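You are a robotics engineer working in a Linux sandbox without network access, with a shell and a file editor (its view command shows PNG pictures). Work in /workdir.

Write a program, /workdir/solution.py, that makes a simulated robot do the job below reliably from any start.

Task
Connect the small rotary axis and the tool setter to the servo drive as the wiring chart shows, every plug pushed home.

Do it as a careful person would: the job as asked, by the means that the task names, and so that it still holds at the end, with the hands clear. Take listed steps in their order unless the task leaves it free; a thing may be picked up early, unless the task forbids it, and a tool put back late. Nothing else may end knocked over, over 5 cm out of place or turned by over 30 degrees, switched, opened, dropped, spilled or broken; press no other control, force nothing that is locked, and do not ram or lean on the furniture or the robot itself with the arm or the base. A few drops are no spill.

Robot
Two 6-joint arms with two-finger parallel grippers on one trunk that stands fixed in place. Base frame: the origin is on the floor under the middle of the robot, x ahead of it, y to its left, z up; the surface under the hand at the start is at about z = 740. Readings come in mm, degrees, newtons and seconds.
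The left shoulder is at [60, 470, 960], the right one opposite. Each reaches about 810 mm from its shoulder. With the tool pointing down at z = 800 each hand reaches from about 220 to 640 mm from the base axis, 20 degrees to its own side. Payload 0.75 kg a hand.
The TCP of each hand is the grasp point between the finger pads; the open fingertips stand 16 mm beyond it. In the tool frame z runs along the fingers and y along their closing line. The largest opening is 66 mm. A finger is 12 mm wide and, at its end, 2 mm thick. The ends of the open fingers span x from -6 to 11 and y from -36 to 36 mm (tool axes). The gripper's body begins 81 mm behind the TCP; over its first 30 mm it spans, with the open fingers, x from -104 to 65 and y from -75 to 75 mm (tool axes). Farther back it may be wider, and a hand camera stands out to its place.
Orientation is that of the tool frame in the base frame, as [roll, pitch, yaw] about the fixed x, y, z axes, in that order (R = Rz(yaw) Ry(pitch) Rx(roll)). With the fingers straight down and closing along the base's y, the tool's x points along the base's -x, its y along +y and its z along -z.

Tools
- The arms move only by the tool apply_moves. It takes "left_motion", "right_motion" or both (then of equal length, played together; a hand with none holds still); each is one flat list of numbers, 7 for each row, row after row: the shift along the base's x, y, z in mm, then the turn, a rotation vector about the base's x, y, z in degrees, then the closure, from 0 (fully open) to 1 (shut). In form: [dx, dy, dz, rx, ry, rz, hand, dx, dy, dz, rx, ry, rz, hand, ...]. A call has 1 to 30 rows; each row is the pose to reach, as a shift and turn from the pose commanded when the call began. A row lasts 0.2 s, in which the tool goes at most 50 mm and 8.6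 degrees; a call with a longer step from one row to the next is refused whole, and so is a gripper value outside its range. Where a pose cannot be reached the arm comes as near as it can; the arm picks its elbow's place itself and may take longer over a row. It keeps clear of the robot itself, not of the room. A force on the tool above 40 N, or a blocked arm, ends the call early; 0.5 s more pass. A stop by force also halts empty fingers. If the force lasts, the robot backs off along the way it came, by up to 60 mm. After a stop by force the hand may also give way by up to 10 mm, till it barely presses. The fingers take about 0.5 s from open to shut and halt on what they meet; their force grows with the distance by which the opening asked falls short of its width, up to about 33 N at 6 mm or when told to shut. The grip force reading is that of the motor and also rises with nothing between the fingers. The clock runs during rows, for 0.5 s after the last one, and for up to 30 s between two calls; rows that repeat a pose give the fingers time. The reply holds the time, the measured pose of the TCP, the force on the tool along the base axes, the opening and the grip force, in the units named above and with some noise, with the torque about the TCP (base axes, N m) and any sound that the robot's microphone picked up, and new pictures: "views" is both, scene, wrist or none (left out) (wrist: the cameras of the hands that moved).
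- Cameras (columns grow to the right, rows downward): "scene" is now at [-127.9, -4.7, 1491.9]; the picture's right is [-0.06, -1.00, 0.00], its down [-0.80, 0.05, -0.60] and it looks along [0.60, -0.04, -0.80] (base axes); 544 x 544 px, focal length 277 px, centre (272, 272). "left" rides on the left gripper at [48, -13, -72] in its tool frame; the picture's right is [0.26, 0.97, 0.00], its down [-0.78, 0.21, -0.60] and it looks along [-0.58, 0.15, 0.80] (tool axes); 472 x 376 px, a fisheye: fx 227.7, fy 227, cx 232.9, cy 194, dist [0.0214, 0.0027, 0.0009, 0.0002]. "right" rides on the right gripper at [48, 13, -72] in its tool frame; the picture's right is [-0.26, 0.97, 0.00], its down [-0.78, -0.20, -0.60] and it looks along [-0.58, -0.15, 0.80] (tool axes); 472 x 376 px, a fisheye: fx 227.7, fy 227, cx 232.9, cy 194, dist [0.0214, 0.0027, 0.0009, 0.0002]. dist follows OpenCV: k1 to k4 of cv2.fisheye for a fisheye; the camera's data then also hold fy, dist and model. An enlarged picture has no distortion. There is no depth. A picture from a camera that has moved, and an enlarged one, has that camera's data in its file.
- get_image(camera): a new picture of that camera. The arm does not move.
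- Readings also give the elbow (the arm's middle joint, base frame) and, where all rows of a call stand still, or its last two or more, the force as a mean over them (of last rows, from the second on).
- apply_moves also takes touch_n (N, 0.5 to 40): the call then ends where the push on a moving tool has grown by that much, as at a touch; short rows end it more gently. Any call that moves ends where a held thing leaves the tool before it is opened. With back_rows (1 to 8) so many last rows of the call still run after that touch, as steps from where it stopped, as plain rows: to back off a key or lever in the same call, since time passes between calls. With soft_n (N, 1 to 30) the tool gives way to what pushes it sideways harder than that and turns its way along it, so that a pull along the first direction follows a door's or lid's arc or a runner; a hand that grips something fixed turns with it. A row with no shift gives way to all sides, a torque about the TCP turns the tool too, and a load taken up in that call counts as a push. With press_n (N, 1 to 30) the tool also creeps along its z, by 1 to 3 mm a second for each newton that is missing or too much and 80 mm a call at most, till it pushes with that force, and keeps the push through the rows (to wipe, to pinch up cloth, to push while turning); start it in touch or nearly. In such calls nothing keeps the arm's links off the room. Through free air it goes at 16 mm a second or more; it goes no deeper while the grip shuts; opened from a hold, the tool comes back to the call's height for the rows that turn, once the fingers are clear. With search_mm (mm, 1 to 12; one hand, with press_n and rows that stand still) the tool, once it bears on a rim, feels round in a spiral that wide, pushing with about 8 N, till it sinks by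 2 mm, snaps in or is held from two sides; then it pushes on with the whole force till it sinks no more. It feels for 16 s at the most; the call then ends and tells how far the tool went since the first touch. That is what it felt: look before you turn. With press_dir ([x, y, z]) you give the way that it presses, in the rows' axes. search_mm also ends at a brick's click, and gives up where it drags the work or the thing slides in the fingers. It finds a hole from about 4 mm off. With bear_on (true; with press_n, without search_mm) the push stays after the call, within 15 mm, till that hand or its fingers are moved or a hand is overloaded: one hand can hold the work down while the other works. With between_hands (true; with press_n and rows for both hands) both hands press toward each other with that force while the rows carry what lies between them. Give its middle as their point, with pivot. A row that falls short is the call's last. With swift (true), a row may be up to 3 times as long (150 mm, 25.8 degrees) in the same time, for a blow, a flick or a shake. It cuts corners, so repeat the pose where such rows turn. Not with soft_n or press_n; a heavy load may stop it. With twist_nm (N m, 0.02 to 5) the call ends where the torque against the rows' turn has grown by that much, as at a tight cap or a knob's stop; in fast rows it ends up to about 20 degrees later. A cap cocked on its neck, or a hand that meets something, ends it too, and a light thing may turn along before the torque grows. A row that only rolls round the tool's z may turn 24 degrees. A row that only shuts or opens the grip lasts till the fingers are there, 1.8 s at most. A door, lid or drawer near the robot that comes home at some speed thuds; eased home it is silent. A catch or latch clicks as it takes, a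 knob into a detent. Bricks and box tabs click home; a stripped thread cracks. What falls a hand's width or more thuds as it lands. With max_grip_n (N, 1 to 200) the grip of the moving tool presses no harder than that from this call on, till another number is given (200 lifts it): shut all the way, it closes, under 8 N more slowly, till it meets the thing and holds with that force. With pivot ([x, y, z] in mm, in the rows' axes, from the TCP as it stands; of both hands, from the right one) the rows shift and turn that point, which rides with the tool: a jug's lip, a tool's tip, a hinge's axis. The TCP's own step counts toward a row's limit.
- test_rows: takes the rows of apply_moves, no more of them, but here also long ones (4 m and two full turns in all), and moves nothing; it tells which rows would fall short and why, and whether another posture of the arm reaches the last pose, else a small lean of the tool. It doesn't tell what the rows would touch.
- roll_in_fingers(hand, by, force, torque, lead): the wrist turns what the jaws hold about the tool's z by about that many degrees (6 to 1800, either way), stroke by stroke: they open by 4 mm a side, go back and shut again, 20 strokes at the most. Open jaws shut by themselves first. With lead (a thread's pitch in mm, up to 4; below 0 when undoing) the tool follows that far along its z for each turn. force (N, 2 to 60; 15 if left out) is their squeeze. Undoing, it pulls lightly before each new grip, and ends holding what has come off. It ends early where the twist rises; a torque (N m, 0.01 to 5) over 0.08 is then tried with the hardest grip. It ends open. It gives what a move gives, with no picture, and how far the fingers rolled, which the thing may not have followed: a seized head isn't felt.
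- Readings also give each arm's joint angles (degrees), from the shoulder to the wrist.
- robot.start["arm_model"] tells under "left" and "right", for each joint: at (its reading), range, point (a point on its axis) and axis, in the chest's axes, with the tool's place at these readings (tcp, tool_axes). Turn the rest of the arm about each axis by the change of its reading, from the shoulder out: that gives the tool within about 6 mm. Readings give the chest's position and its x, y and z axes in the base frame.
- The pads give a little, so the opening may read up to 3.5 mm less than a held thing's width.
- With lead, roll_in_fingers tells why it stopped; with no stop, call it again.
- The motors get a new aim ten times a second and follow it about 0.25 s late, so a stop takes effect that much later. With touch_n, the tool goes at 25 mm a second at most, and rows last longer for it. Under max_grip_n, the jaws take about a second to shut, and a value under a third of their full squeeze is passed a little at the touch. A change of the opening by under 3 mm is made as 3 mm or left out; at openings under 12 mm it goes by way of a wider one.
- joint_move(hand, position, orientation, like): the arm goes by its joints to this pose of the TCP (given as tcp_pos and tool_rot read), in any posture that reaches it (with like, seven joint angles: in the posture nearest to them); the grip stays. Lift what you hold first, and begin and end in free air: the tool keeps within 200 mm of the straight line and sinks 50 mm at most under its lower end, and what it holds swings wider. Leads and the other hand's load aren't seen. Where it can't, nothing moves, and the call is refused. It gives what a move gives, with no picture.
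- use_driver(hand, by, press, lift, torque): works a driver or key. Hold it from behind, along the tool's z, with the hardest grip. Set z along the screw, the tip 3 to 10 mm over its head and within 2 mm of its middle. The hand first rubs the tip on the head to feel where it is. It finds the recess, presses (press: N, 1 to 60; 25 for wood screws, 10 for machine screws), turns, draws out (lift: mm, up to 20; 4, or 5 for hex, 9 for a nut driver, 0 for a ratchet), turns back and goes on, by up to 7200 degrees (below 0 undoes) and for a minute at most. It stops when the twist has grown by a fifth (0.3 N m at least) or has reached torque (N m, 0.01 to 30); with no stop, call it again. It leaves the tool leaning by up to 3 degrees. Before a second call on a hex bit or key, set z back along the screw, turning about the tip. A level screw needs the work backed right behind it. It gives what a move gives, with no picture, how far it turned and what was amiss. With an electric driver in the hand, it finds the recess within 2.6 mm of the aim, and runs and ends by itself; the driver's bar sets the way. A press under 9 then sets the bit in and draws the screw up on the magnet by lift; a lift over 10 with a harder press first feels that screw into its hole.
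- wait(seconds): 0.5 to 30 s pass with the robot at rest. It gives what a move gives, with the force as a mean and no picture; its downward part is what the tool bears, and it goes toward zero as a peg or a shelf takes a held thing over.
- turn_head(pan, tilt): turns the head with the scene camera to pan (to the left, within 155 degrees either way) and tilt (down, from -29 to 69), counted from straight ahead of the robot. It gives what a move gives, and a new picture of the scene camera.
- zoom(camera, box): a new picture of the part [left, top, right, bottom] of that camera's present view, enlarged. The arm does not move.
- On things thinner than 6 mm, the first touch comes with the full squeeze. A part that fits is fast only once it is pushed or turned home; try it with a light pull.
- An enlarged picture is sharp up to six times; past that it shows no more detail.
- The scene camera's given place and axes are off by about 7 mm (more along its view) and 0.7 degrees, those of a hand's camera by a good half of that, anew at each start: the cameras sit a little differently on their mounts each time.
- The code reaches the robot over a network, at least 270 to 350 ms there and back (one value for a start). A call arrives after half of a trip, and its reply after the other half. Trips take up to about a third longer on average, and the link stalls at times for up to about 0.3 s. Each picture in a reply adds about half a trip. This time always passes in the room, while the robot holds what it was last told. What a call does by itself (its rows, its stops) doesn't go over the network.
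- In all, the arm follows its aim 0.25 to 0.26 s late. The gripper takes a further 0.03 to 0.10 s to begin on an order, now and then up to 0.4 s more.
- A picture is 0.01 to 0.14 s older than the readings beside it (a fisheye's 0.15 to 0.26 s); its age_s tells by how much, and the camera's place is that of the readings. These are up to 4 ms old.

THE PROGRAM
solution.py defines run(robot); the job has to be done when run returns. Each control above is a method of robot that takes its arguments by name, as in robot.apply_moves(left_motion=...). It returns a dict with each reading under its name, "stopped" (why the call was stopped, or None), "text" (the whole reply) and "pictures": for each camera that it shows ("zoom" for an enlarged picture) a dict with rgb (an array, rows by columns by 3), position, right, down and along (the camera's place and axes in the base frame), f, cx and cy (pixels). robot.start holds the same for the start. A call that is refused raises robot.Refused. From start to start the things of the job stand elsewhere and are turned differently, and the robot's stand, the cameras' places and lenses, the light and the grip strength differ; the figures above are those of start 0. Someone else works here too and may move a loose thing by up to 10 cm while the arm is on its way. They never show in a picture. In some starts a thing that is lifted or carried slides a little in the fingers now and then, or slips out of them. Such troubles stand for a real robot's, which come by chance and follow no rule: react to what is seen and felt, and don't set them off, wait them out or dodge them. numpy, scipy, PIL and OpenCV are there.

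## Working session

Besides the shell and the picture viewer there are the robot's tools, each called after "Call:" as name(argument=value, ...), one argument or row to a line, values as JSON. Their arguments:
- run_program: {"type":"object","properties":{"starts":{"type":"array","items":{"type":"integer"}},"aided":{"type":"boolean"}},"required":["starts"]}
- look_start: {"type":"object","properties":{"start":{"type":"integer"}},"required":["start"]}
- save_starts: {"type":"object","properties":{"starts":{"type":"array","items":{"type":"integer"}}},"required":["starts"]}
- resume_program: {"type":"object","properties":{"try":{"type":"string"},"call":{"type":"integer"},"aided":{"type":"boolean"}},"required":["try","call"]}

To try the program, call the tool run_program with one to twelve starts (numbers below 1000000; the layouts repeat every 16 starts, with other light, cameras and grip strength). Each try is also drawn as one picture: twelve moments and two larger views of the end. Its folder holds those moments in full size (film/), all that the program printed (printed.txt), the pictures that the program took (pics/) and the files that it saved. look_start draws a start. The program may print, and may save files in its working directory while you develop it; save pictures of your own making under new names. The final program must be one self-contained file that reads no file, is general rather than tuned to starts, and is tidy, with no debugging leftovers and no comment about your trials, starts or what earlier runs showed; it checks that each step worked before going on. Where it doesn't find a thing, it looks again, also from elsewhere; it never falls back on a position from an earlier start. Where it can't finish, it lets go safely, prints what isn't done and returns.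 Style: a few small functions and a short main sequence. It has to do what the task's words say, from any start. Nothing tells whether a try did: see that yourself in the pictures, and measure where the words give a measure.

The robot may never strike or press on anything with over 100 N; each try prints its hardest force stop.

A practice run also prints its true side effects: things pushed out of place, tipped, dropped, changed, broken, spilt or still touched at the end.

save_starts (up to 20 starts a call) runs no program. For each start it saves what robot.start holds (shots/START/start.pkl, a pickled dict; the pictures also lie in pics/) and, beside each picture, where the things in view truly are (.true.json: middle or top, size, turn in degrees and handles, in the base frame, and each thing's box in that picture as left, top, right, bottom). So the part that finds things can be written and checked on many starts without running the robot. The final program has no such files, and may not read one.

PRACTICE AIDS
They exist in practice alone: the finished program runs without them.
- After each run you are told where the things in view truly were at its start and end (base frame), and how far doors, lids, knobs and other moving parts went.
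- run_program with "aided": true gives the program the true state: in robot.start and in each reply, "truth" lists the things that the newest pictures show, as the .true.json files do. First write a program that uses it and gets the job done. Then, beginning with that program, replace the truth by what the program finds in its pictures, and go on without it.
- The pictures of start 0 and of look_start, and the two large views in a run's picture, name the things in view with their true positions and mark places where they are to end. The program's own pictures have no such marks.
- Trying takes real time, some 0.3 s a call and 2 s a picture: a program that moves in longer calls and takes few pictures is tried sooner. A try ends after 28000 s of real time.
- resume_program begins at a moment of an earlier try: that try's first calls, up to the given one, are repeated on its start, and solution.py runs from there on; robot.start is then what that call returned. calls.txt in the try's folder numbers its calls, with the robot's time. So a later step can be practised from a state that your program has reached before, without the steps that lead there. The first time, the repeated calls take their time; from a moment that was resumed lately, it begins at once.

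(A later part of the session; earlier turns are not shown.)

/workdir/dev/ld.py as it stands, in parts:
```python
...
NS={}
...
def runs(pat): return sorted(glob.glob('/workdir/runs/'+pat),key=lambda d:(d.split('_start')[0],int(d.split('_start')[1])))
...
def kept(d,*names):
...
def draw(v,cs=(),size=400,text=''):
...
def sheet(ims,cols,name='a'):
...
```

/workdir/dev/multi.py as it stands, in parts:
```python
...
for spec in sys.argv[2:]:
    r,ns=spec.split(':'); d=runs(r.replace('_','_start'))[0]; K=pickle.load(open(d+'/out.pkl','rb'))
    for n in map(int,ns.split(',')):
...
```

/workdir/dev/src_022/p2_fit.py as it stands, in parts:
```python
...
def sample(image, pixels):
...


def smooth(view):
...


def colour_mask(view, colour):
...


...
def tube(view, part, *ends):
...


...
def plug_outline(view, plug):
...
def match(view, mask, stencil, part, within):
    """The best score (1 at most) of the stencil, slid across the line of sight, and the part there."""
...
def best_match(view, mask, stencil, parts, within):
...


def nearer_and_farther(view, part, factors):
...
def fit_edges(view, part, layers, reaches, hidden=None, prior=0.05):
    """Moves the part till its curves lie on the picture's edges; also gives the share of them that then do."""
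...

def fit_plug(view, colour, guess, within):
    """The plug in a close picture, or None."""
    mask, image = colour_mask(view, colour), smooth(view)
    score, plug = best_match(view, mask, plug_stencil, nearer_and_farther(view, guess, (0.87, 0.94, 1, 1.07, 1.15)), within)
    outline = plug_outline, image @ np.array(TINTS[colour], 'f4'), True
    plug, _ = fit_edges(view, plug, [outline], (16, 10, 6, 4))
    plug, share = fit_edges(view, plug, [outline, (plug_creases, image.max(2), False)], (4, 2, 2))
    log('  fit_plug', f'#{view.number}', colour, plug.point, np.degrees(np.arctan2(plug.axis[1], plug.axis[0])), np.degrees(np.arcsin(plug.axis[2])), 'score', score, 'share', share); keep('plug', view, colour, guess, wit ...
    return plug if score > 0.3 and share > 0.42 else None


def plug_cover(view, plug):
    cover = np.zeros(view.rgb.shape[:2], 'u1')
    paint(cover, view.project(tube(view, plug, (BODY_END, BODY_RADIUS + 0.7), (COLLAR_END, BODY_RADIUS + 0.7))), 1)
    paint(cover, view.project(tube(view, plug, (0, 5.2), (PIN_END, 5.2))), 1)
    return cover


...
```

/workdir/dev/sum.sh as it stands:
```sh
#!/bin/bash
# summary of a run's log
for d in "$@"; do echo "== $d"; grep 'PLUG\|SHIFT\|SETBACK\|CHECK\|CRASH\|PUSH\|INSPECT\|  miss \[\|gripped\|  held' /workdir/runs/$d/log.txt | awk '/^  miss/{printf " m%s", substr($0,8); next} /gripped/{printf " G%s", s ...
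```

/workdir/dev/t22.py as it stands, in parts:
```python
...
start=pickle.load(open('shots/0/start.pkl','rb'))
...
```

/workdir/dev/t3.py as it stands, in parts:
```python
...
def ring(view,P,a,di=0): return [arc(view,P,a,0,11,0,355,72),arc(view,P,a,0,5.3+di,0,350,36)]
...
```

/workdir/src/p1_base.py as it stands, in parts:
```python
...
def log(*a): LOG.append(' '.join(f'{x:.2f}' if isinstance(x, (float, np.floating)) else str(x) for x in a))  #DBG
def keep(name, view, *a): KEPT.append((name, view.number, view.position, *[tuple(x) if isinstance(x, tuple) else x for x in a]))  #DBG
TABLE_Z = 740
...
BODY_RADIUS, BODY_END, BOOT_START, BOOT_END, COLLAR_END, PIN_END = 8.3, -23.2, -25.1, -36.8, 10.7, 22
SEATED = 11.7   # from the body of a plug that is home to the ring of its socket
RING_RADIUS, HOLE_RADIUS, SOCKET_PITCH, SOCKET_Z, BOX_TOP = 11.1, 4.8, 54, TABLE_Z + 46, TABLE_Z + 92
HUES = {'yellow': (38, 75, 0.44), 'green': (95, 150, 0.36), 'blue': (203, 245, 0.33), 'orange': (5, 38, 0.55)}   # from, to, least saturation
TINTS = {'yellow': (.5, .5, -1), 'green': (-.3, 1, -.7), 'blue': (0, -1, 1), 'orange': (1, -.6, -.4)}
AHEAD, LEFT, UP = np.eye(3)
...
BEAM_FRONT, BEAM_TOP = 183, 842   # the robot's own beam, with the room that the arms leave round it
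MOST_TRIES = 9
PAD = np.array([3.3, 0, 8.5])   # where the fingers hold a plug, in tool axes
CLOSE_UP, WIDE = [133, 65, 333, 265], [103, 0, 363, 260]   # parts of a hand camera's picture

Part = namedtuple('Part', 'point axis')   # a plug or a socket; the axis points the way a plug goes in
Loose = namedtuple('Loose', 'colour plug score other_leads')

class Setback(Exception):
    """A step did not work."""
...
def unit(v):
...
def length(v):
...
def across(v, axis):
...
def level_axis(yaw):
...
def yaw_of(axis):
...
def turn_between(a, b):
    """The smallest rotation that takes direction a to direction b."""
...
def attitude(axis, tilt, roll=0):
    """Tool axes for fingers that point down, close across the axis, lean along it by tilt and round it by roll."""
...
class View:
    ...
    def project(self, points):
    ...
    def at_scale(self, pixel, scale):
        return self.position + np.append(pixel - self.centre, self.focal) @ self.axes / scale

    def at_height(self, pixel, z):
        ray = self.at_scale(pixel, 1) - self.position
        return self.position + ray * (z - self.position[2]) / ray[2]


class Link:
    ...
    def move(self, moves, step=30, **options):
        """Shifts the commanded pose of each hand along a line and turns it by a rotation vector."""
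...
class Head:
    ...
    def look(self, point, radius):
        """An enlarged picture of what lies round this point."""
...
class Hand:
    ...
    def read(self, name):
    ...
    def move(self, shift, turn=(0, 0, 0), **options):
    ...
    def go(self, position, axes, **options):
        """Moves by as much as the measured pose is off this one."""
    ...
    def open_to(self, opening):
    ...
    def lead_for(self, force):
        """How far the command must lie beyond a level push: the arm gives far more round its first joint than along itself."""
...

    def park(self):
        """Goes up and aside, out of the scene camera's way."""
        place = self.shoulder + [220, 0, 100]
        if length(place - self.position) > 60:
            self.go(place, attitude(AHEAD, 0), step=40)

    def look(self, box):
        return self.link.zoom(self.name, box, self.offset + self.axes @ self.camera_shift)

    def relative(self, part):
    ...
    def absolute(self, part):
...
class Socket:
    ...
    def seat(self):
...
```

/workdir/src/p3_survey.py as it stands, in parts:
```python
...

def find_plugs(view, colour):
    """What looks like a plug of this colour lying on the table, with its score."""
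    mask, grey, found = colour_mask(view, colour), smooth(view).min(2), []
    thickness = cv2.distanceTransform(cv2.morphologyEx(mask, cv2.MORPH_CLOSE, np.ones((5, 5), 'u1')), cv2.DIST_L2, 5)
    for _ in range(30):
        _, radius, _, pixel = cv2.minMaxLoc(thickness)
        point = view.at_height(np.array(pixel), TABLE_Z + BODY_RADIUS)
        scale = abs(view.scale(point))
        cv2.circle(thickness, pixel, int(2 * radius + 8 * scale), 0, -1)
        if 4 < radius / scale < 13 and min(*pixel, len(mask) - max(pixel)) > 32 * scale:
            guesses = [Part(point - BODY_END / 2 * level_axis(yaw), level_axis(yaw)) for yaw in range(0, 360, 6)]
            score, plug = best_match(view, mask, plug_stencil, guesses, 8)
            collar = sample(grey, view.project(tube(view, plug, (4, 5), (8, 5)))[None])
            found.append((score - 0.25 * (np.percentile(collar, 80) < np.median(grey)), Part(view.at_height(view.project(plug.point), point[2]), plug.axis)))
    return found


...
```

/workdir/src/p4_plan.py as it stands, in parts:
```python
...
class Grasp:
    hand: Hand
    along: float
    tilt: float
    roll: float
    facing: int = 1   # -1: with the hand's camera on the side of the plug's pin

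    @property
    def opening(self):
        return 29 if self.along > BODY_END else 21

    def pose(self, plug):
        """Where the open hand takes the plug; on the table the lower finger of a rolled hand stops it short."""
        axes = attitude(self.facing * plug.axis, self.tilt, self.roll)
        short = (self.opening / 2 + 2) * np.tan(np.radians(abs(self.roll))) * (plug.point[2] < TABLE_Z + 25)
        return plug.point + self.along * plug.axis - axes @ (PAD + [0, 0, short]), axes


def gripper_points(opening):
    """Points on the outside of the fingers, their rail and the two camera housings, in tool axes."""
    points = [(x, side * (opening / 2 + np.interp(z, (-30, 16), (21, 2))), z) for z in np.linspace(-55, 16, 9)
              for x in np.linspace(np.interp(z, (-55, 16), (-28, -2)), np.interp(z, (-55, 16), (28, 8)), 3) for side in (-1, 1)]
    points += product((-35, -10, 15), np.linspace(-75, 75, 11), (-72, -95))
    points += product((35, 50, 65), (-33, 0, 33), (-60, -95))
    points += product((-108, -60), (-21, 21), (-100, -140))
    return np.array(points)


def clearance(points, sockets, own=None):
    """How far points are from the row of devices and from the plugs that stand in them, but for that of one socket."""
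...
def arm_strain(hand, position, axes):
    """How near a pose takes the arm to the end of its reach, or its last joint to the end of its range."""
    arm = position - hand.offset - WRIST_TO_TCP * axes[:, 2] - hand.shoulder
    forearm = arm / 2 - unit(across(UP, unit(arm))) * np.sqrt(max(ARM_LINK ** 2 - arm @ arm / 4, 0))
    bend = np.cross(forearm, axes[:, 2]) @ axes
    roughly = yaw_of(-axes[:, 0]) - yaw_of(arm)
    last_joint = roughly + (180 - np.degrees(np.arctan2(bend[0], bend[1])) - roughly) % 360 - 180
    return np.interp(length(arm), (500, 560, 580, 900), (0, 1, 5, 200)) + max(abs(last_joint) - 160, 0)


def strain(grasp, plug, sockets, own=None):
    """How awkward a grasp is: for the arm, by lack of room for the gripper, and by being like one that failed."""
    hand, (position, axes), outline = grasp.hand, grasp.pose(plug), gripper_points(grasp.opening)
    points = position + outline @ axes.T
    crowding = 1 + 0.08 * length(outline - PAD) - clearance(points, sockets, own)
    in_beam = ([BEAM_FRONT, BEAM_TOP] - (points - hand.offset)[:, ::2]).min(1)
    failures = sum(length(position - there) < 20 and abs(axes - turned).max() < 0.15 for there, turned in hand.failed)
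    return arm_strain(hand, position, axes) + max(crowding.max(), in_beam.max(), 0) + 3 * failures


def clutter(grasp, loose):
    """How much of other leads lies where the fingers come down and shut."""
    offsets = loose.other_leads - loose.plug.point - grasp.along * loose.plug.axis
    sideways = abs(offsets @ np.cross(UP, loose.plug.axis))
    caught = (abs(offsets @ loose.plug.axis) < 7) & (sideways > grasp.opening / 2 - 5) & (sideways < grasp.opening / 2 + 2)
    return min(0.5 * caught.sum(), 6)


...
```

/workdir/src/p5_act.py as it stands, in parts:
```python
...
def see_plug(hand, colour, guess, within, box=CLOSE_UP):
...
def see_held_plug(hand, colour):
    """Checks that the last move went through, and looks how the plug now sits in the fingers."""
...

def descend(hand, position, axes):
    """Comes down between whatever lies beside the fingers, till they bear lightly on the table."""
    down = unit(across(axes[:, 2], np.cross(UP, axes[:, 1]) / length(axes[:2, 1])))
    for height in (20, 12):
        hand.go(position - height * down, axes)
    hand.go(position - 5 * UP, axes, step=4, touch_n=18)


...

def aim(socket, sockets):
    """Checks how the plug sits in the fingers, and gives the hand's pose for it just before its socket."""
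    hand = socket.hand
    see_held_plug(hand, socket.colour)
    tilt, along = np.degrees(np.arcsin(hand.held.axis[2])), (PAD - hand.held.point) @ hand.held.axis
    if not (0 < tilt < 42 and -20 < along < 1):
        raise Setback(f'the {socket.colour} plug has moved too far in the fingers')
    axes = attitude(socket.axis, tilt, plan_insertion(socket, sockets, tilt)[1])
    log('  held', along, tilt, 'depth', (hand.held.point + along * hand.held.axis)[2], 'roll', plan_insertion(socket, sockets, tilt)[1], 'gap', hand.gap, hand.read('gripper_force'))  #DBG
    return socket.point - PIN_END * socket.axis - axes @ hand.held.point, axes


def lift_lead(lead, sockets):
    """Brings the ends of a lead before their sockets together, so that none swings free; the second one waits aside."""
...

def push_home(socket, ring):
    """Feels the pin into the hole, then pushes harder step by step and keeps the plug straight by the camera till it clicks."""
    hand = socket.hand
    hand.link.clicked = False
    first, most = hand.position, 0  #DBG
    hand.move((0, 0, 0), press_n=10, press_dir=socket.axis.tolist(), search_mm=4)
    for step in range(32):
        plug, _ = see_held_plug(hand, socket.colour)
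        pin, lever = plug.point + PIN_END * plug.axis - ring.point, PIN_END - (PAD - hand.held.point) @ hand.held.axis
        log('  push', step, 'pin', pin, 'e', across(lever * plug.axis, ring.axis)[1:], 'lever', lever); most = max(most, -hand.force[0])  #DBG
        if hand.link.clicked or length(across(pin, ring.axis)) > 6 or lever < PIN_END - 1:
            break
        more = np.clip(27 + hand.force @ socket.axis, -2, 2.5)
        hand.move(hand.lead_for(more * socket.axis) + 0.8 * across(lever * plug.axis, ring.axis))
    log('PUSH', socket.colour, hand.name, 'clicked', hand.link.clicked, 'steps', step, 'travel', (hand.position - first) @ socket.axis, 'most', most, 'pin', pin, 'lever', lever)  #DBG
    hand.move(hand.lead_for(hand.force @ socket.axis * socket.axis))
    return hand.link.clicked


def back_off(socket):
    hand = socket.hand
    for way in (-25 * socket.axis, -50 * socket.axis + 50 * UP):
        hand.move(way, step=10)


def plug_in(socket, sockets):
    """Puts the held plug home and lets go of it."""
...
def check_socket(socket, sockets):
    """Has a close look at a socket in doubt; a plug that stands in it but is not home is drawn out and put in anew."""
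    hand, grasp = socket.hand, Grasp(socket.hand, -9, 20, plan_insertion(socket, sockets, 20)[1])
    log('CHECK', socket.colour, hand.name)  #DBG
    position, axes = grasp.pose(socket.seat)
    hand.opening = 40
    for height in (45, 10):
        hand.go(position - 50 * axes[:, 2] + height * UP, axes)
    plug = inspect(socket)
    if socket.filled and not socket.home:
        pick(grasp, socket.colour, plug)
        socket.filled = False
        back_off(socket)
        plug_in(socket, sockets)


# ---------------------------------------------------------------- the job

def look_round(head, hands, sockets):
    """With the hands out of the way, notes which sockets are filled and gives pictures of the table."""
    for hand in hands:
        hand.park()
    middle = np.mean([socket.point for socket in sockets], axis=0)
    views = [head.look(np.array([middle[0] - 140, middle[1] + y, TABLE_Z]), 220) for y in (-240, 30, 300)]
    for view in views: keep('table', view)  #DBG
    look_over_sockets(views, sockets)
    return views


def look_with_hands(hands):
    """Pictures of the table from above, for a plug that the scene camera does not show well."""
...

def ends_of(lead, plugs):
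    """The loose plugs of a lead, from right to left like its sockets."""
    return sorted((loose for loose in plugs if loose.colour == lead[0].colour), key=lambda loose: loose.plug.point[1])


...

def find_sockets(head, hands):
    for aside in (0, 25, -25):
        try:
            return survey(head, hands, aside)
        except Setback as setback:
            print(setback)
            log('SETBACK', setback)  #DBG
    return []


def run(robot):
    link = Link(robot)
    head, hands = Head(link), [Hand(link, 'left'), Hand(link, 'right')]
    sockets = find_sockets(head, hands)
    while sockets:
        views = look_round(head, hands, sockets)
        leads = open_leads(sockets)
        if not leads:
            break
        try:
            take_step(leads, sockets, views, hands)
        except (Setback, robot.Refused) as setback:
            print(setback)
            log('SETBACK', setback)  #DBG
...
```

View /workdir/dev/a.png

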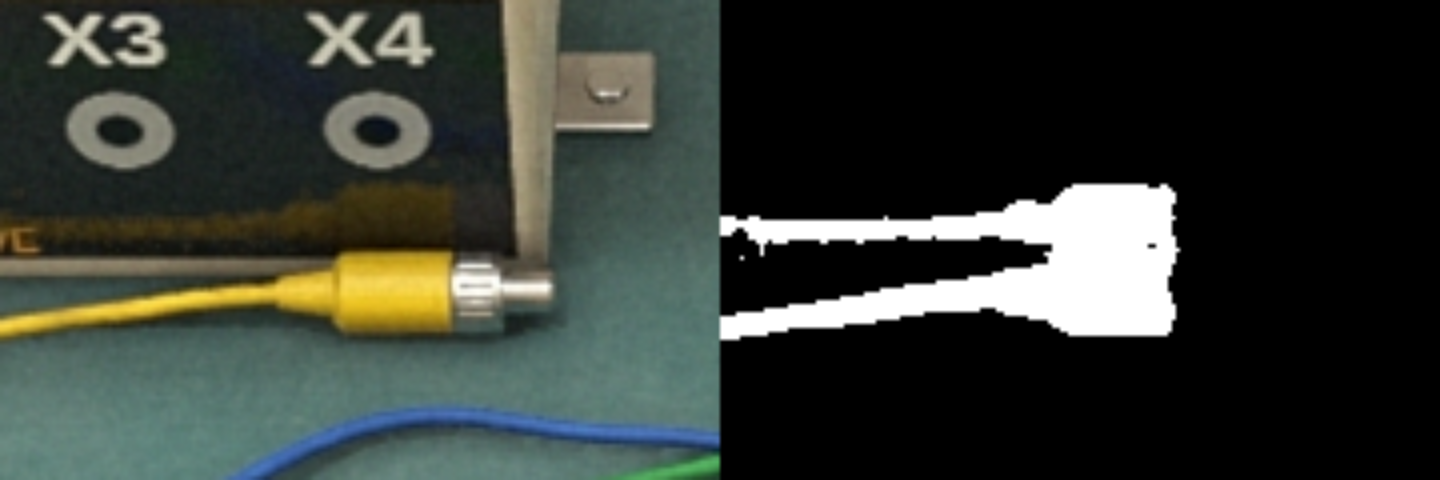

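```bash
cd /workdir; for d in runs/02[56]_start*; do grep -h '^  held\|^INSPECT' $d/log.txt | awk -v d=$(basename $d) '/held/{h=$0} /INSPECT/{split(h,a," "); if (a[3]>23||a[3]<16||$5>12.3) print d, $2,$3,$4,$5,"tilt",a[3],"roll",a[7]}'; done; for d in runs/026_start39; do grep -B1 'INSPECT' $d/log.txt | head -8| cut -c1-120; done; python3 --version
```

```text
025_start17 yellow left True 11.50 tilt 13.44 roll 0
025_start17 blue right True 13.25 tilt 20.06 roll 0
025_start17 orange left True 11.00 tilt 12.88 roll -5
025_start19 green left True 12.75 tilt 20.65 roll -15
025_start24 yellow left True 11.25 tilt 13.86 roll 0
025_start24 orange left True 10.75 tilt 27.83 roll -20
025_start24 green right True 12.50 tilt 20.01 roll 0
025_start26 blue left True 11.25 tilt 14.15 roll -5
025_start26 orange right True 12.50 tilt 19.19 roll 0
026_start32 orange right True 11.00 tilt 13.37 roll 0
026_start34 blue right True 12.25 tilt 13.72 roll 0
026_start34 blue left True 11.25 tilt 14.13 roll -5
026_start36 blue right True 12.75 tilt 19.91 roll 30
026_start37 blue left True 11.00 tilt 27.25 roll -15
026_start37 green right True 11.25 tilt 14.04 roll 0
026_start39 yellow left True 13.75 tilt 29.55 roll 0
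026_start39 orange left True 13.25 tilt 19.23 roll -40
026_start39 blue left True 13.25 tilt 19.18 roll -35
026_start39 green right True 10.75 tilt 14.14 roll 0
026_start39 yellow left True 13.00 tilt 14.14 roll 0
026_start39 yellow left True 12.25 tilt 14.14 roll 0
026_start39 yellow left True 12.00 tilt 14.14 roll 0
026_start39 yellow left True 11.50 tilt 14.14 roll 0
026_start39 yellow left True 12.50 tilt 14.14 roll 0
026_start39 yellow left True 12.25 tilt 14.14 roll 0
026_start41 yellow left True 12.50 tilt 20.79 roll 0
026_start41 blue left True 11.50 tilt 14.04 roll -10
026_start44 green right True 12.25 tilt 14.29 roll 0
026_start45 yellow left True 10.75 tilt 13.87 roll 0
026_start45 orange right True 12.75 tilt 19.76 roll 0
026_start47 green left True 11.75 tilt 14.14 roll -5
026_start47 blue left True 12.75 tilt 20.12 roll -10
  fit_plug #26 yellow [498.4  77.5 787.1] 1.06 -7.61 score 0.89 share 0.77
INSPECT yellow left True 13.75
--
  fit_plug #49 orange [ 498.5 -283.5  786.7] -0.18 -2.01 score 0.92 share 0.87
INSPECT orange right True 12.25
--
  fit_plug #91 orange [496.7 -81.  787.1] -3.06 0.64 score 0.85 share 0.86
INSPECT orange left True 13.25
Python 3.13.15
```

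```bash
cd /workdir; rm -rf dev/src_026; cp -r src dev/src_026; python3 - <<'E'
import re
def sub(f,a,b,n=1):
    s=open(f).read(); assert s.count(a)>=1,(f,a); assert n!=1 or s.count(a)==1,(f,a,s.count(a)); open(f,'w').write(s.replace(a,b))
def cut(f,a,b,new):
    s=open(f).read(); i=s.index(a); j=s.index(b,i) if b else len(s); open(f,'w').write(s[:i]+new+s[j:])
f='src/p1_base.py'
sub(f,"SEATED = 11.7 ","CABLE_RADIUS = 2.5\nSEATED = 11.7 ")
sub(f,"MOST_TRIES = 9\n","MOST_TRIES, MOST_STEPS = 9, 40\nTILT = 25   # how far the fingers lean back from upright, along a plug that they hold\n")
sub(f,"# a plug or a socket; the axis points the way a plug goes in","# a plug, a socket or a stretch of cable; the axis points the way a plug goes in")
sub(f,"Loose = namedtuple('Loose', 'colour plug score other_leads')","Loose = namedtuple('Loose', 'colour plug score')\nTable = namedtuple('Table', 'plugs traces')   # the loose plugs, and for each colour the points that its lead covers")
sub(f,"return self.position + np.append(pixel - self.centre, self.focal) @ self.axes / scale","return self.position + ((pixel - self.centre) @ self.axes[:2] + self.focal * self.axes[2]) / scale")
sub(f,"/ ray[2]","/ ray[..., 2:]")
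cut(f,"    def park(self):","    def look(self, box)",'''    def relax(self):
        """Takes back the level push that the command still holds."""
        for _ in range(3):
            if length(self.force[:2]) > 8:
                self.move(0.6 * self.lead_for(across(self.force, UP)))

    def park(self):
        """Goes up and aside, out of the scene camera's way."""
        place, robot = self.shoulder + [220, 0, 100], self.link.robot
        if length(place - self.position) > 60:
            self.go(place, attitude(AHEAD, 0), step=40)
        if length(place - self.position) > 60:
            log('JOINT_MOVE', self.name)  #DBG
            self.link.reading = robot.joint_move(hand=self.name, position=place.tolist(), orientation=[180, 0, 180],
                                                 like=robot.start[self.name + '_joint angles'])

''')
f='src/p2_fit.py'
cut(f,"def fit_plug(","def plug_cover",'''def tint_image(view, colour):
    """How strongly each pixel has this colour; other leads count as background."""
    tint = smooth(view) @ np.array(TINTS[colour], 'f4')
    others = cv2.dilate(sum(colour_mask(view, other) for other in HUES if other != colour), np.ones((5, 5), 'u1'))
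    floor = np.percentile(tint[others == 0], 25)
    return np.where((others > 0) & (colour_mask(view, colour) == 0), floor, np.maximum(tint, floor)).astype('f4')


def fit_plug(view, colour, guess, within):
    """The plug near the guess in a close picture, or None."""
    guesses = nearer_and_farther(view, guess, (0.87, 0.94, 1, 1.07, 1.15))
    score, plug = best_match(view, colour_mask(view, colour), plug_stencil, guesses, within)
    outline = plug_outline, tint_image(view, colour), True
    plug, _ = fit_edges(view, plug, [outline], (16, 10, 6, 4))
    plug, share = fit_edges(view, plug, [outline, (plug_creases, smooth(view).max(2), False)], (4, 2, 2))
    near = (abs(plug.point - guess.point) < [within + 15, within + 15, 22]).all() and plug.axis @ guess.axis > 0.8
    log('  fit_plug', f'#{view.number}', colour, plug.point, np.degrees(np.arctan2(plug.axis[1], plug.axis[0])), np.degrees(np.arcsin(plug.axis[2])), 'score', score, 'share', share, '' if near else 'FAR'); keep('plug', view, colour, guess, within, plug, share)  #DBG
    return plug if near and score > 0.3 and share > 0.42 else None


''')
f='src/p3_survey.py'
cut(f,"def find_plugs(",None,'''def table_mask(view, colour, sockets):
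    """Where the colour shows on the table before the devices, whose glossy fronts mirror it."""
    mask = colour_mask(view, colour)
    points = view.at_height(np.argwhere(mask)[:, ::-1], TABLE_Z + 12)
    mask[mask > 0] = (clearance(points, sockets) > 0) & (points[:, 0] > BEAM_FRONT) & (abs(points[:, 1]) < 700)
    return mask


def trace_lead(views, colour, sockets):
    """The points of a 2 mm grid over the table that this lead covers."""
    points = [view.at_height(np.argwhere(table_mask(view, colour, sockets))[:, ::-1], TABLE_Z + CABLE_RADIUS) for view in views]
    return np.unique(np.round(np.vstack(points) / 2), axis=0) * 2


def cable_near(trace, guess, within):
    """The stretch of cable nearest to the guess, or None."""
    gaps = length(trace - guess.point)
    points = trace[length(trace - trace[gaps.argmin()]) < 12] if (gaps < within).any() else []
    if len(points) < 15:
        return None
    middle, axis = points.mean(0), np.linalg.eigh(np.cov(points.T))[1][:, -1]
    return Part(middle + (guess.point - middle) @ axis * axis, np.copysign(1, axis @ guess.axis) * axis)


def follow_cable(trace, plug):
    """Stretches of a plug's cable, one after the other; where it is hidden, it is taken to run straight on."""
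    stretch = Part(plug.point + BOOT_END * plug.axis, plug.axis)
    for _ in range(12):
        guess = Part(stretch.point - 14 * stretch.axis, stretch.axis)
        seen = cable_near(trace, guess, 10)
        stretch = seen or guess
        if seen:
            yield seen


def find_plugs(view, colour, sockets):
    """What looks like a plug of this colour lying on the table."""
    mask, grey = table_mask(view, colour, sockets), smooth(view).min(2)
    thickness = cv2.distanceTransform(cv2.morphologyEx(mask, cv2.MORPH_CLOSE, np.ones((5, 5), 'u1')), cv2.DIST_L2, 5)
    for _ in range(20):
        _, radius, _, pixel = cv2.minMaxLoc(thickness)
        point = view.at_height(np.array(pixel), TABLE_Z + BODY_RADIUS)
        scale = abs(view.scale(point))
        cv2.circle(thickness, pixel, int(2 * radius + 8 * scale), 0, -1)
        if 4 < radius / scale < 13 and min(*pixel, len(mask) - max(pixel)) > 32 * scale:
            guesses = [Part(point - BODY_END / 2 * level_axis(yaw), level_axis(yaw)) for yaw in range(0, 360, 6)]
            score, plug = best_match(view, mask, plug_stencil, guesses, 8)
            collar = sample(grey, view.project(tube(view, plug, (4, 5), (8, 5)))[None])
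            score -= 0.25 * (np.percentile(collar, 80) < np.median(grey))
            yield Loose(colour, Part(view.at_height(view.project(plug.point), point[2]), plug.axis), score)


def middle_of(plug):
    return plug.point + BODY_END / 2 * plug.axis


def read_table(views, sockets):
    """Of each colour as many plugs as are still missing, the best seen ones, and where the leads lie."""
    found = [loose for view in views for colour in HUES for loose in find_plugs(view, colour, sockets) if loose.score > 0.55]
    missing, plugs = [socket.colour for socket in sockets if not socket.filled], []
    for loose in sorted(found, key=lambda loose: -loose.score):
        gaps = [length(middle_of(loose.plug) - middle_of(other.plug)) - (28 if other.colour == loose.colour else 12) for other in plugs]
        if loose.colour in missing and min(gaps, default=1) > 0:
            missing.remove(loose.colour)
            plugs.append(loose)
            log('  loose', loose.colour, loose.plug.point, round(yaw_of(loose.plug.axis)), loose.score)  #DBG
    return Table(plugs, {colour: trace_lead(views, colour, sockets) for colour in HUES})


def look_over_sockets(views, sockets):
    """Notes which sockets have a plug of their colour standing in them, and doubts those whose plug stands out."""
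    for socket in sockets:
        view = min(views, key=lambda view: length(view.project(socket.point) - len(view.rgb) / 2))
        score, plug = match(view, colour_mask(view, socket.colour), plug_stencil, socket.seat, 7)
        out = (socket.seat.point - view.at_height(view.project(plug.point), SOCKET_Z)) @ socket.axis
        socket.filled |= score > 0.6
        socket.home &= score > 0.6 and out < 3
        SCORES.append((score * 100, out * (score > 0.6)))  #DBG
    log('  sockets', *np.array(SCORES[-7:]).T)  #DBG
SCORES = []  #DBG


''')
f='src/p4_plan.py'
cut(f,"    facing: int = 1","def gripper_points",'''    radius: float = BODY_RADIUS   # of what it takes

    @property
    def opening(self):
        return np.interp(self.radius, (CABLE_RADIUS, BODY_RADIUS), (20, 29))

    def pose(self, part):
        """Where the open hand takes the part; on the table the lower finger of a rolled hand stops it short."""
        axes, short = attitude(part.axis, self.tilt, self.roll), BODY_RADIUS - self.radius
        if on_table(part.point):
            short += (self.opening / 2 + 2) * np.tan(np.radians(abs(self.roll)))
        return part.point + self.along * part.axis - axes @ (PAD + [0, 0, short]), axes


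def on_table(point):
    return point[2] < TABLE_Z + 30


''')
sub(f,'''    """How near a pose takes the arm to the end of its reach, or its last joint to the end of its range."""''','''    """How near a pose takes the arm to the end of its reach, or the wrist to the end of its turn."""''')
sub(f,"+ max(abs(last_joint) - 160, 0)","+ max(abs(last_joint) - 160, abs(yaw_of(-axes[:, 0])) - 145, 0)")
sub(f,"def strain(grasp, plug, sockets, own=None):","def strain(grasp, part, sockets, own=None):")
sub(f,"grasp.hand, grasp.pose(plug), gripper","grasp.hand, grasp.pose(part), gripper")
cut(f,"def clutter(",None,'''def clutter(grasp, part, colour, table):
    """How much of other leads lies where the fingers come down and shut."""
    offsets = np.vstack([table.traces[other] for other in HUES if other != colour]) - part.point - grasp.along * part.axis
    sideways = abs(offsets @ np.cross(UP, part.axis)) - grasp.opening / 2
    return min(0.4 * ((abs(offsets @ part.axis) < 7) & (sideways > -4) & (sideways < 2)).sum(), 6)


def fenced(point, sockets, table):
    """Whether a point lies in the loop of a plugged lead with one fixed end: a plug lifted out of there would wind its cable round it."""
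    colours = [socket.colour for socket in sockets]
    loops = [table.traces[socket.colour] - point for socket in sockets if socket.filled and colours.count(socket.colour) == 1]
    return any(((x < 10) & (abs(y) < 25)).any() and ((abs(x) < 10) & (y > 0)).any() for x, y, _ in map(np.transpose, loops))


def plan_insertion(socket, sockets, tilt):
    """The least strain, and the roll for it, of pushing a plug home that is held at this tilt."""
    return min((strain(Grasp(socket.hand, -9, tilt, roll), socket.seat, sockets, socket) + 0.045 * abs(roll), roll) for roll in range(-50, 51, 5))


def plan_grasp(loose, socket, sockets, table):
    """The cost of the cheapest grasp that serves both to pick the plug up and to push it home, and that grasp."""
    options = []
    for tilt in (TILT, 13, 19, 30):
        insertion, _ = plan_insertion(socket, sockets, tilt)
        for along, roll in product((-9, -13, -5), range(-18, 19, 6)):
            grasp = Grasp(socket.hand, along, tilt, roll)
            plainness = 0.08 * abs(roll) + 0.1 * abs(along + 9) + 0.04 * abs(tilt - TILT)
            options.append((strain(grasp, loose.plug, sockets) + clutter(grasp, loose.plug, loose.colour, table) + plainness + insertion / 3, grasp))
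    cost, grasp = min(options, key=lambda option: option[0])
    return cost + 8 * fenced(loose.plug.point, sockets, table), grasp


def plan_pinch(loose, sockets, table, hands):
    """The cheapest grasp, by either hand, on the cable near a plug, and the stretch of cable that it takes."""
    options = []
    for stretch in follow_cable(table.traces[loose.colour], loose.plug):
        remoteness = length(stretch.point - loose.plug.point) / 30 + 20 * fenced(stretch.point, sockets, table)
        for hand, facing, tilt, roll in product(hands, (1, -1), (0, 15, 30), range(-30, 31, 6)):
            grasp, cable = Grasp(hand, 0, tilt, roll, CABLE_RADIUS), Part(stretch.point, facing * stretch.axis)
            plainness = 0.12 * abs(roll) + 0.02 * tilt
            options.append((strain(grasp, cable, sockets) + clutter(grasp, cable, loose.colour, table) + plainness + remoteness, grasp, cable))
    if not options:
        raise Setback(f'the {loose.colour} cable was not found')
    log('  pinch cost', min(o[0] for o in options))  #DBG
    return min(options, key=lambda option: option[0])[1:]


def plan_tow(plug, hand, pinch, cable, sockets, table):
    """The shift and turn of the pinched cable that draw its plug to where this hand can easily take it."""
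    options = []
    for ahead, left, yaw in product(range(-100, 101, 25), range(-160, 161, 32), (0, -25, 25, -50, 50)):
        way, turn = np.array([ahead, left, 0]), turn_between(AHEAD, level_axis(yaw))
        place, goal = (Part(cable.point + way + turn @ (part.point - cable.point), turn @ part.axis) for part in (plug, cable))
        cost = abs(length(way) - 60) / 50 + abs(yaw) / 30 + max(way @ cable.axis * np.sign(cable.axis @ plug.axis) + 20, 0) / 40
        cost += np.interp(sockets[0].point[0] - place.point[0], (0, 100, 210, 310), (15, 0, 0, 10))
        cost += sum(max(55 - length(middle_of(place) - middle_of(other.plug)), 0) / 8 for other in table.plugs if other.plug is not plug)
        cost += 10 * fenced(place.point + 15 * place.axis, sockets, table) + 10 * fenced(goal.point, sockets, table)
        options.append((cost + strain(Grasp(hand, -9, TILT, 0), place, sockets) + strain(pinch, goal, sockets), way, yaw * UP))
    log('  tow cost', min(o[0] for o in options))  #DBG
    return min(options, key=lambda option: option[0])[1:]


''')
f='src/p5_act.py'
cut(f,"def descend(","def aim(",'''def reach_for(grasp, part):
    """Brings the open fingers over a part; the grasp counts as failed till something is gripped."""
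    hand = grasp.hand
    hand.opening = grasp.opening
    position, axes = grasp.pose(part)
    hand.failed.append((position, axes))
    for way in ([-40, 0, 110], [-22, 0, 50]):
        hand.go(position + way, axes)
        if hand.link.reading['stopped'] or length(position + way - hand.position) > 50:
            raise Setback(f'the {hand.name} hand did not get there')


def descend(hand, position, axes):
    """Comes down between whatever lies beside the fingers; over the table, till they bear lightly on it."""
    down = unit(across(axes[:, 2], np.cross(UP, axes[:, 1]) / length(axes[:2, 1])))
    for height in (20, 12):
        hand.go(position - height * down, axes)
    hand.go(position + 12 * on_table(position - 15 * UP) * down, axes, step=3, touch_n=12)


def shut(hand, least):
    """Shuts in two stages, which gives a rolled hand the time to sink as its lower finger comes in."""
    for opening in (hand.opening - 9, 0):
        hand.open_to(opening)
    if not least < hand.gap < 18:
        raise Setback(f'the {hand.name} hand did not get a grip')


def pick(grasp, colour, plug):
    """Steers the fingers round the plug by the hand's camera and shuts them."""
    hand = grasp.hand
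    reach_for(grasp, plug)
    plug, _ = see_plug(hand, colour, plug, 35, WIDE)
    for slack in (1, 1, 1.3):
        position, axes = grasp.pose(plug)
        hand.go(position + [-12, 0, 30], axes)
        plug, _ = see_plug(hand, colour, plug, 10, WIDE)
        descend(hand, grasp.pose(plug)[0], axes)
        plug, _ = see_plug(hand, colour, plug, 10)
        miss = (grasp.pose(plug)[0] - hand.position) @ hand.axes
        log('  miss', miss)  #DBG
        if (abs(miss) < np.array([4, 5, 3.5]) * slack).all():
            point, axis = hand.relative(plug)
            hand.held = Part(point * [1, 0, 1], axis)
            shut(hand, 10)
            see_held_plug(hand, colour)
            log('  gripped', hand.held.point + (PAD - hand.held.point) @ hand.held.axis * hand.held.axis, hand.held.axis * 100, hand.gap)  #DBG
            return hand.failed.pop()
        hand.move([-10, 0, 75])
    raise Setback(f'the fingers did not get round the {colour} plug')


def let_go(hand, way):
    hand.held = None
    hand.open_to(29)
    hand.move(way)


def see_cable(hand, colour, guess, within, sockets):
    view = hand.look(WIDE)
    cable = cable_near(trace_lead([view], colour, sockets), guess, within)
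    log('  cable', f'#{view.number}', *((cable.point, yaw_of(cable.axis)) if cable else ())); keep('cable', view, cable or guess)  #DBG
    if cable is None or cable.axis @ guess.axis < 0.8:
        raise Setback(f'the {colour} cable is not where it was')
    return cable


def tow(loose, taker, sockets, table, hands):
    """Pinches a plug's cable and draws the plug along the table to where a hand can take it better."""
    grasp, cable = plan_pinch(loose, sockets, table, hands)
    hand, (way, turn) = grasp.hand, plan_tow(loose.plug, taker, grasp, cable, sockets, table)
    log('TOW', loose.colour, loose.plug.point, hand.name, 'at', cable.point, yaw_of(cable.axis), 'tilt', grasp.tilt, 'roll', grasp.roll, 'by', way, turn[2])  #DBG
    reach_for(grasp, cable)
    cable = see_cable(hand, loose.colour, cable, 30, sockets)
    position, axes = grasp.pose(cable)
    hand.go(position + [-12, 0, 30], axes)
    descend(hand, grasp.pose(see_cable(hand, loose.colour, cable, 12, sockets))[0], axes)
    shut(hand, 0.7)
    hand.failed.pop()
    hand.move(0.15 * way + 35 * UP, step=10)
    hand.move(0.85 * way, turn, step=5, touch_n=16)
    hand.move(-40 * UP, step=5, touch_n=12)
    let_go(hand, 100 * UP)


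''')
cut(f,"def push_home(","def back_off",'''def push_home(socket, ring):
    """Feels the pin into the hole, then pushes harder, keeping the plug straight by the camera, till it clicks or stands firm deep in."""
    hand, firm = socket.hand, 0
    hand.link.clicked = False
    first, most = hand.position, 0  #DBG
    hand.move((0, 0, 0), press_n=10, press_dir=socket.axis.tolist(), search_mm=4)
    for step in range(26):
        plug, _ = see_held_plug(hand, socket.colour)
        pin, lever = plug.point + PIN_END * plug.axis - ring.point, PIN_END - (PAD - hand.held.point) @ hand.held.axis
        push = -hand.force @ socket.axis
        firm += push > 22 and pin @ ring.axis > 7
        log('  push', step, 'pin', pin, 'e', across(lever * plug.axis, ring.axis)[1:], 'lever', lever); most = max(most, -hand.force[0])  #DBG
        if hand.link.clicked or firm > 3 or length(across(pin, ring.axis)) > 6 or lever < PIN_END - 1:
            break
        hand.move(hand.lead_for(np.clip(27 - push, -2, 2.5) * socket.axis) + 0.8 * across(lever * plug.axis, ring.axis))
    log('PUSH', socket.colour, hand.name, 'clicked', hand.link.clicked, 'steps', step, 'travel', (hand.position - first) @ socket.axis, 'most', most, 'pin', pin, 'lever', lever)  #DBG
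    hand.relax()
    return hand.link.clicked or firm > 3


''')
sub(f,"Grasp(socket.hand, -9, 20, plan_insertion(socket, sockets, 20)[1])","Grasp(socket.hand, -9, TILT, plan_insertion(socket, sockets, TILT)[1])")
sub(f,'''    if socket.filled and not socket.home:
        pick(grasp, socket.colour, plug)
        socket.filled = False
        back_off(socket)
        plug_in(socket, sockets)
''','''    if socket.filled and not socket.home:
        socket.tries += 1
        pick(grasp, socket.colour, plug)
        socket.filled = False
        back_off(socket)
        plug_in(socket, sockets)
    hand.park()
''')
cut(f,"def ends_of(","def find_sockets",'''def ends_of(lead, table):
    """The loose plugs of a lead, from right to left like its sockets."""
    return sorted((loose for loose in table.plugs if loose.colour == lead[0].colour), key=lambda loose: loose.plug.point[1])


def well_seen(lead, table):
    return sum(loose.score > 0.7 for loose in ends_of(lead, table)) == len(lead)


def hindrance(lead, sockets, table):
    """How much the lead, once it is in, would lie over the other loose plugs and narrow the room at the other sockets."""
    right, left = lead[0].point, lead[-1].point
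    points = [loose.plug.point for loose in table.plugs if loose.colour != lead[0].colour]
    covering = sum(max(1 - (right[0] - x) / 250, 0) * max(1 - max(right[1] - y, y - left[1], 0) / 80, 0) for x, y, _ in points)
    after = [replace(socket, filled=True) if socket in lead else socket for socket in sockets]
    return covering + sum(plan_insertion(socket, after, TILT)[0] - plan_insertion(socket, sockets, TILT)[0] for socket in after if not socket.filled)


def work_on(lead, sockets, table, hands):
    """Draws a plug that is awkward to take to a better place, or else plugs the lead in."""
    ends = ends_of(lead, table)
    if len(ends) != len(lead):
        raise Setback(f'an end of the {lead[0].colour} lead was not found')
    plans = [plan_grasp(loose, socket, sockets, table) for socket, loose in zip(lead, ends)]
    log('  cost', [round(float(cost), 1) for cost, _ in plans])  #DBG
    for loose, (cost, grasp) in zip(ends, plans):
        if cost > 3.5 + lead[0].tries:
            return tow(loose, grasp.hand, sockets, table, hands)
    for loose, (_, grasp) in zip(ends, plans):
        log('PLUG', loose.colour, loose.plug.point, grasp.hand.name, 'along', grasp.along, 'tilt', grasp.tilt, 'roll', grasp.roll)  #DBG
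        pick(grasp, loose.colour, loose.plug)
    lift_lead(lead, sockets)
    for socket in lead:
        plug_in(socket, sockets)
        socket.hand.park()


def open_leads(sockets):
    """The empty sockets that are still worth a try, lead by lead, each from right to left."""
    leads = [[socket for socket in sockets[::-1] if socket.colour == colour and not socket.filled] for colour in HUES]
    return [lead for lead in leads if lead and max(socket.tries for socket in lead) < MOST_TRIES]


def in_doubt(sockets):
    return [socket for socket in sockets if socket.filled and not socket.home and socket.tries < MOST_TRIES]


def take_step(head, hands, sockets):
    """Settles the sockets in doubt and works on one lead: first any with a single loose end, then the least hindering. False at the end."""
    views = look_round(head, hands, sockets)
    for socket in in_doubt(sockets):
        check_socket(socket, sockets)
    if not open_leads(sockets):
        return bool(in_doubt(sockets))
    table = read_table(views, sockets)
    log('  hindrance', *[f'{lead[0].colour} {hindrance(lead, sockets, table):.2f}' for lead in open_leads(sockets)])  #DBG
    lead = min(open_leads(sockets), key=lambda lead: (not well_seen(lead, table), len(lead), hindrance(lead, sockets, table)))
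    for socket in lead:
        socket.tries += 1
    if not well_seen(lead, table):
        table = table._replace(plugs=read_table(views + look_with_hands(hands), sockets).plugs)
    work_on(lead, sockets, table, hands)
    return True


def free_hand(hand, sockets):
    """After a setback: lays down what the hand still holds, well before the sockets, and lifts it clear."""
    ahead = sockets[0].axis
    if hand.held and hand.gap > 3 and not on_table(hand.position):
        hand.move(-max(130 - (sockets[0].point - hand.position) @ ahead, 0) * ahead, step=10)
        plug = hand.absolute(hand.held)
        axes = turn_between(plug.axis, unit(across(plug.axis, UP))) @ hand.axes
        position = np.append(plug.point[:2], TABLE_Z + BODY_RADIUS) - axes @ hand.held.point
        hand.go(position + 42 * UP, axes, step=20)
        descend(hand, position, axes)
    if hand.held or hand.position[2] < BOX_TOP + 30:
        let_go(hand, 100 * UP - 20 * ahead)


''')
cut(f,"    while sockets:","    for hand in hands:\n        hand.park()\n    left_over",'''    for _ in range(MOST_STEPS if sockets else 0):
        try:
            if not take_step(head, hands, sockets):
                break
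        except (Setback, robot.Refused) as setback:
            print(setback)
            log('SETBACK', setback)  #DBG
            for hand in hands:
                free_hand(hand, sockets)
''')
E
sed -i 's/PLUG\\|SHIFT/PLUG\\|TOW\\|JOINT/' dev/sum.sh; dev/build.sh
cat > dev/t26.py <<'E'
import sys; sys.path.insert(0,'/workdir/dev')
from t22 import *
from multiprocessing import Pool
def one(d):
    out=[]
    for name,v,colour,guess,within,plug,share in kept(d,'plug'):
        NS['KEPT'].clear(); r=fit_plug(v,colour,Part(*guess),within); k=NS['KEPT'][-1]; p2,s2=Part(*k[-2]),k[-1]
        out.append((d[-2:],v.number,colour,share,s2,length(p2.point-plug[0]),np.degrees(np.arccos(min(1,p2.axis@plug[1]))),r is not None,np.degrees(np.arcsin(plug[1][2])),np.degrees(np.arcsin(p2.axis[2]))))
    return out
if __name__=='__main__':
    R=sum(Pool(8).map(one,runs('02[56]*')),[]); pickle.dump(R,open('dev/refit.pkl','wb'))
    for c in HUES: 
        A=np.array([r[3:7] for r in R if r[2]==c]); print(c,len(A),np.median(A,0)*[100,100,1,1],np.percentile(A,95,axis=0)*[100,100,1,1])
    for r in R:
        if not r[7] or r[5]>4 or r[4]<r[3]-.12: print(*[f'{x:.2f}' if isinstance(x,float) else x for x in r])
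E
nproc; time OMP_NUM_THREADS=1 python3 dev/t26.py
```

```text
1153 solution.py
2
yellow 276 [75.9 76.5  0.1  0.1] [90.1 90.   0.4  0.5]
green 467 [75.3 74.7  0.   0. ] [92.8 92.4  0.5  0.3]
blue 575 [76.5 76.5  0.   0.1] [90.6 91.2  1.9  2.4]
orange 582 [73.5 73.5  0.   0. ] [91.2 91.1  0.5  0.4]
19 39 blue 0.63 0.42 5.98 6.77 True 1.22 -5.50
32 124 blue 0.31 0.91 44.77 44.68 True -42.95 1.73
32 132 blue 0.39 0.93 38.37 44.13 True -42.27 1.81
32 136 blue 0.39 0.88 36.30 58.32 True -55.32 2.94
32 144 blue 0.35 0.93 40.18 43.55 True -40.69 2.47
32 152 blue 0.38 0.90 45.49 46.25 True -44.30 1.94
32 160 blue 0.38 0.93 37.02 43.49 True -40.31 2.71
32 168 blue 0.35 0.91 47.64 47.00 True -45.15 1.86
32 176 blue 0.44 0.93 40.59 45.56 True -42.38 2.72
32 177 blue 0.39 0.75 37.90 6.85 False 6.18 3.11
34 53 yellow 0.44 0.37 7.13 23.55 False 45.76 24.28
34 122 green 0.70 0.39 4.76 15.14 False 0.15 -14.84
34 123 green 0.70 0.35 4.77 14.78 False 0.05 -14.58
34 124 green 0.70 0.38 4.54 14.62 False -0.02 -14.51
34 126 green 0.69 0.32 4.67 16.35 False -0.14 -16.25
36 19 blue 0.50 0.62 5.01 13.50 True -17.53 -5.85
37 91 blue 0.41 0.42 0.13 0.20 False -0.39 -0.19
37 105 blue 0.27 0.30 0.43 0.11 False 8.21 8.16
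37 113 blue 0.42 0.88 16.34 33.37 True -33.76 -0.88
37 114 blue 0.36 0.59 21.44 12.25 True -13.53 -1.28
37 121 yellow 0.71 0.51 1.31 4.69 True 0.11 4.73
38 33 yellow 0.85 0.66 3.91 13.61 True -1.82 -15.32
39 137 green 0.62 0.34 7.11 21.08 False 0.21 -20.66
39 149 green 0.12 0.16 11.54 23.54 False -12.14 11.40
39 161 green 0.16 0.26 10.39 15.21 False -14.90 -0.38
39 165 green 0.72 0.59 3.78 14.85 True -1.56 12.86
39 168 green 0.38 0.34 1.88 1.76 False -3.40 -1.70
39 200 green 0.26 0.26 0.00 0.00 False 1.09 1.09
39 206 green 0.28 0.28 0.00 0.00 False 0.20 0.20
39 214 green 0.39 0.29 6.92 0.33 False 30.75 30.45
39 220 green 0.18 0.18 0.77 0.10 False 10.44 10.38
41 17 yellow 0.32 0.38 40.47 4.07 False 12.18 12.76
43 81 green 0.78 0.51 6.09 26.21 True -0.92 -26.32
43 82 green 0.69 0.44 10.89 35.79 True -0.03 -35.74
43 84 green 0.68 0.44 6.41 4.94 True -0.65 -5.57
45 74 blue 0.29 0.92 36.90 16.38 True -16.88 -0.56
45 82 blue 0.32 0.91 35.97 15.90 True -16.14 -0.33
45 90 blue 0.34 0.89 38.39 9.97 True -9.36 -0.17
45 98 blue 0.36 0.90 39.03 33.91 True -33.66 -0.37
45 106 blue 0.34 0.91 32.97 13.80 True -13.35 -0.41
45 114 blue 0.32 0.91 28.84 8.31 True -5.89 -0.35
45 145 blue 0.22 0.21 0.14 2.06 False -25.75 -27.77
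45 149 blue 0.78 0.70 5.84 10.33 True 16.71 6.83
45 151 blue 0.46 0.51 7.25 2.83 True -15.21 -18.04
45 153 blue 0.36 0.35 2.70 6.25 False -10.27 -15.77
46 73 blue 0.51 0.54 22.92 61.09 False 35.19 -25.63
46 74 blue 0.54 0.54 0.00 0.00 False 9.26 9.26
46 76 blue 0.16 0.11 26.92 2.27 False 22.10 22.58
46 114 green 0.42 0.41 0.20 0.27 False 4.76 5.02
47 53 blue 0.28 0.28 0.15 0.13 False 9.01 9.06
47 186 yellow 0.22 0.22 0.18 0.32 False 18.51 18.81
real	4m11.022s
user	7m50.901s
sys	0m15.602s
```

```bash
cd /workdir; cat > dev/t27.py <<'E'
import sys; sys.path.insert(0,'/workdir/dev')
from t22 import *
ims=[];i2=[]
for spec in sys.argv[1:]:
    r,n=spec.split(':'); d=runs(r.replace('_','_start'))[0]
    name,k,pos,colour,guess,within,plug,share=[x for x in pickle.load(open(d+'/out.pkl','rb')) if x[1]==int(n) and x[0]=='plug'][0]
    v=view(d,k,pos); fit_plug(v,colour,Part(*guess),within); k2=NS['KEPT'][-1]
    ims.append(draw(v,plug_outline(v,Part(*k2[-2])),310,f'{spec} {k2[-1]:.2f}'))
    t=tint_image(v,colour); i2.append(cv2.resize(np.dstack([np.clip((t+40)*1.5,0,255).astype('u1')]*3),(310,310)))
sheet(ims+i2,len(ims))
E
python3 dev/t27.py 025_19:39 026_34:122 026_38:33 026_39:137 026_43:82 026_37:121
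```

```text
(no output)
```

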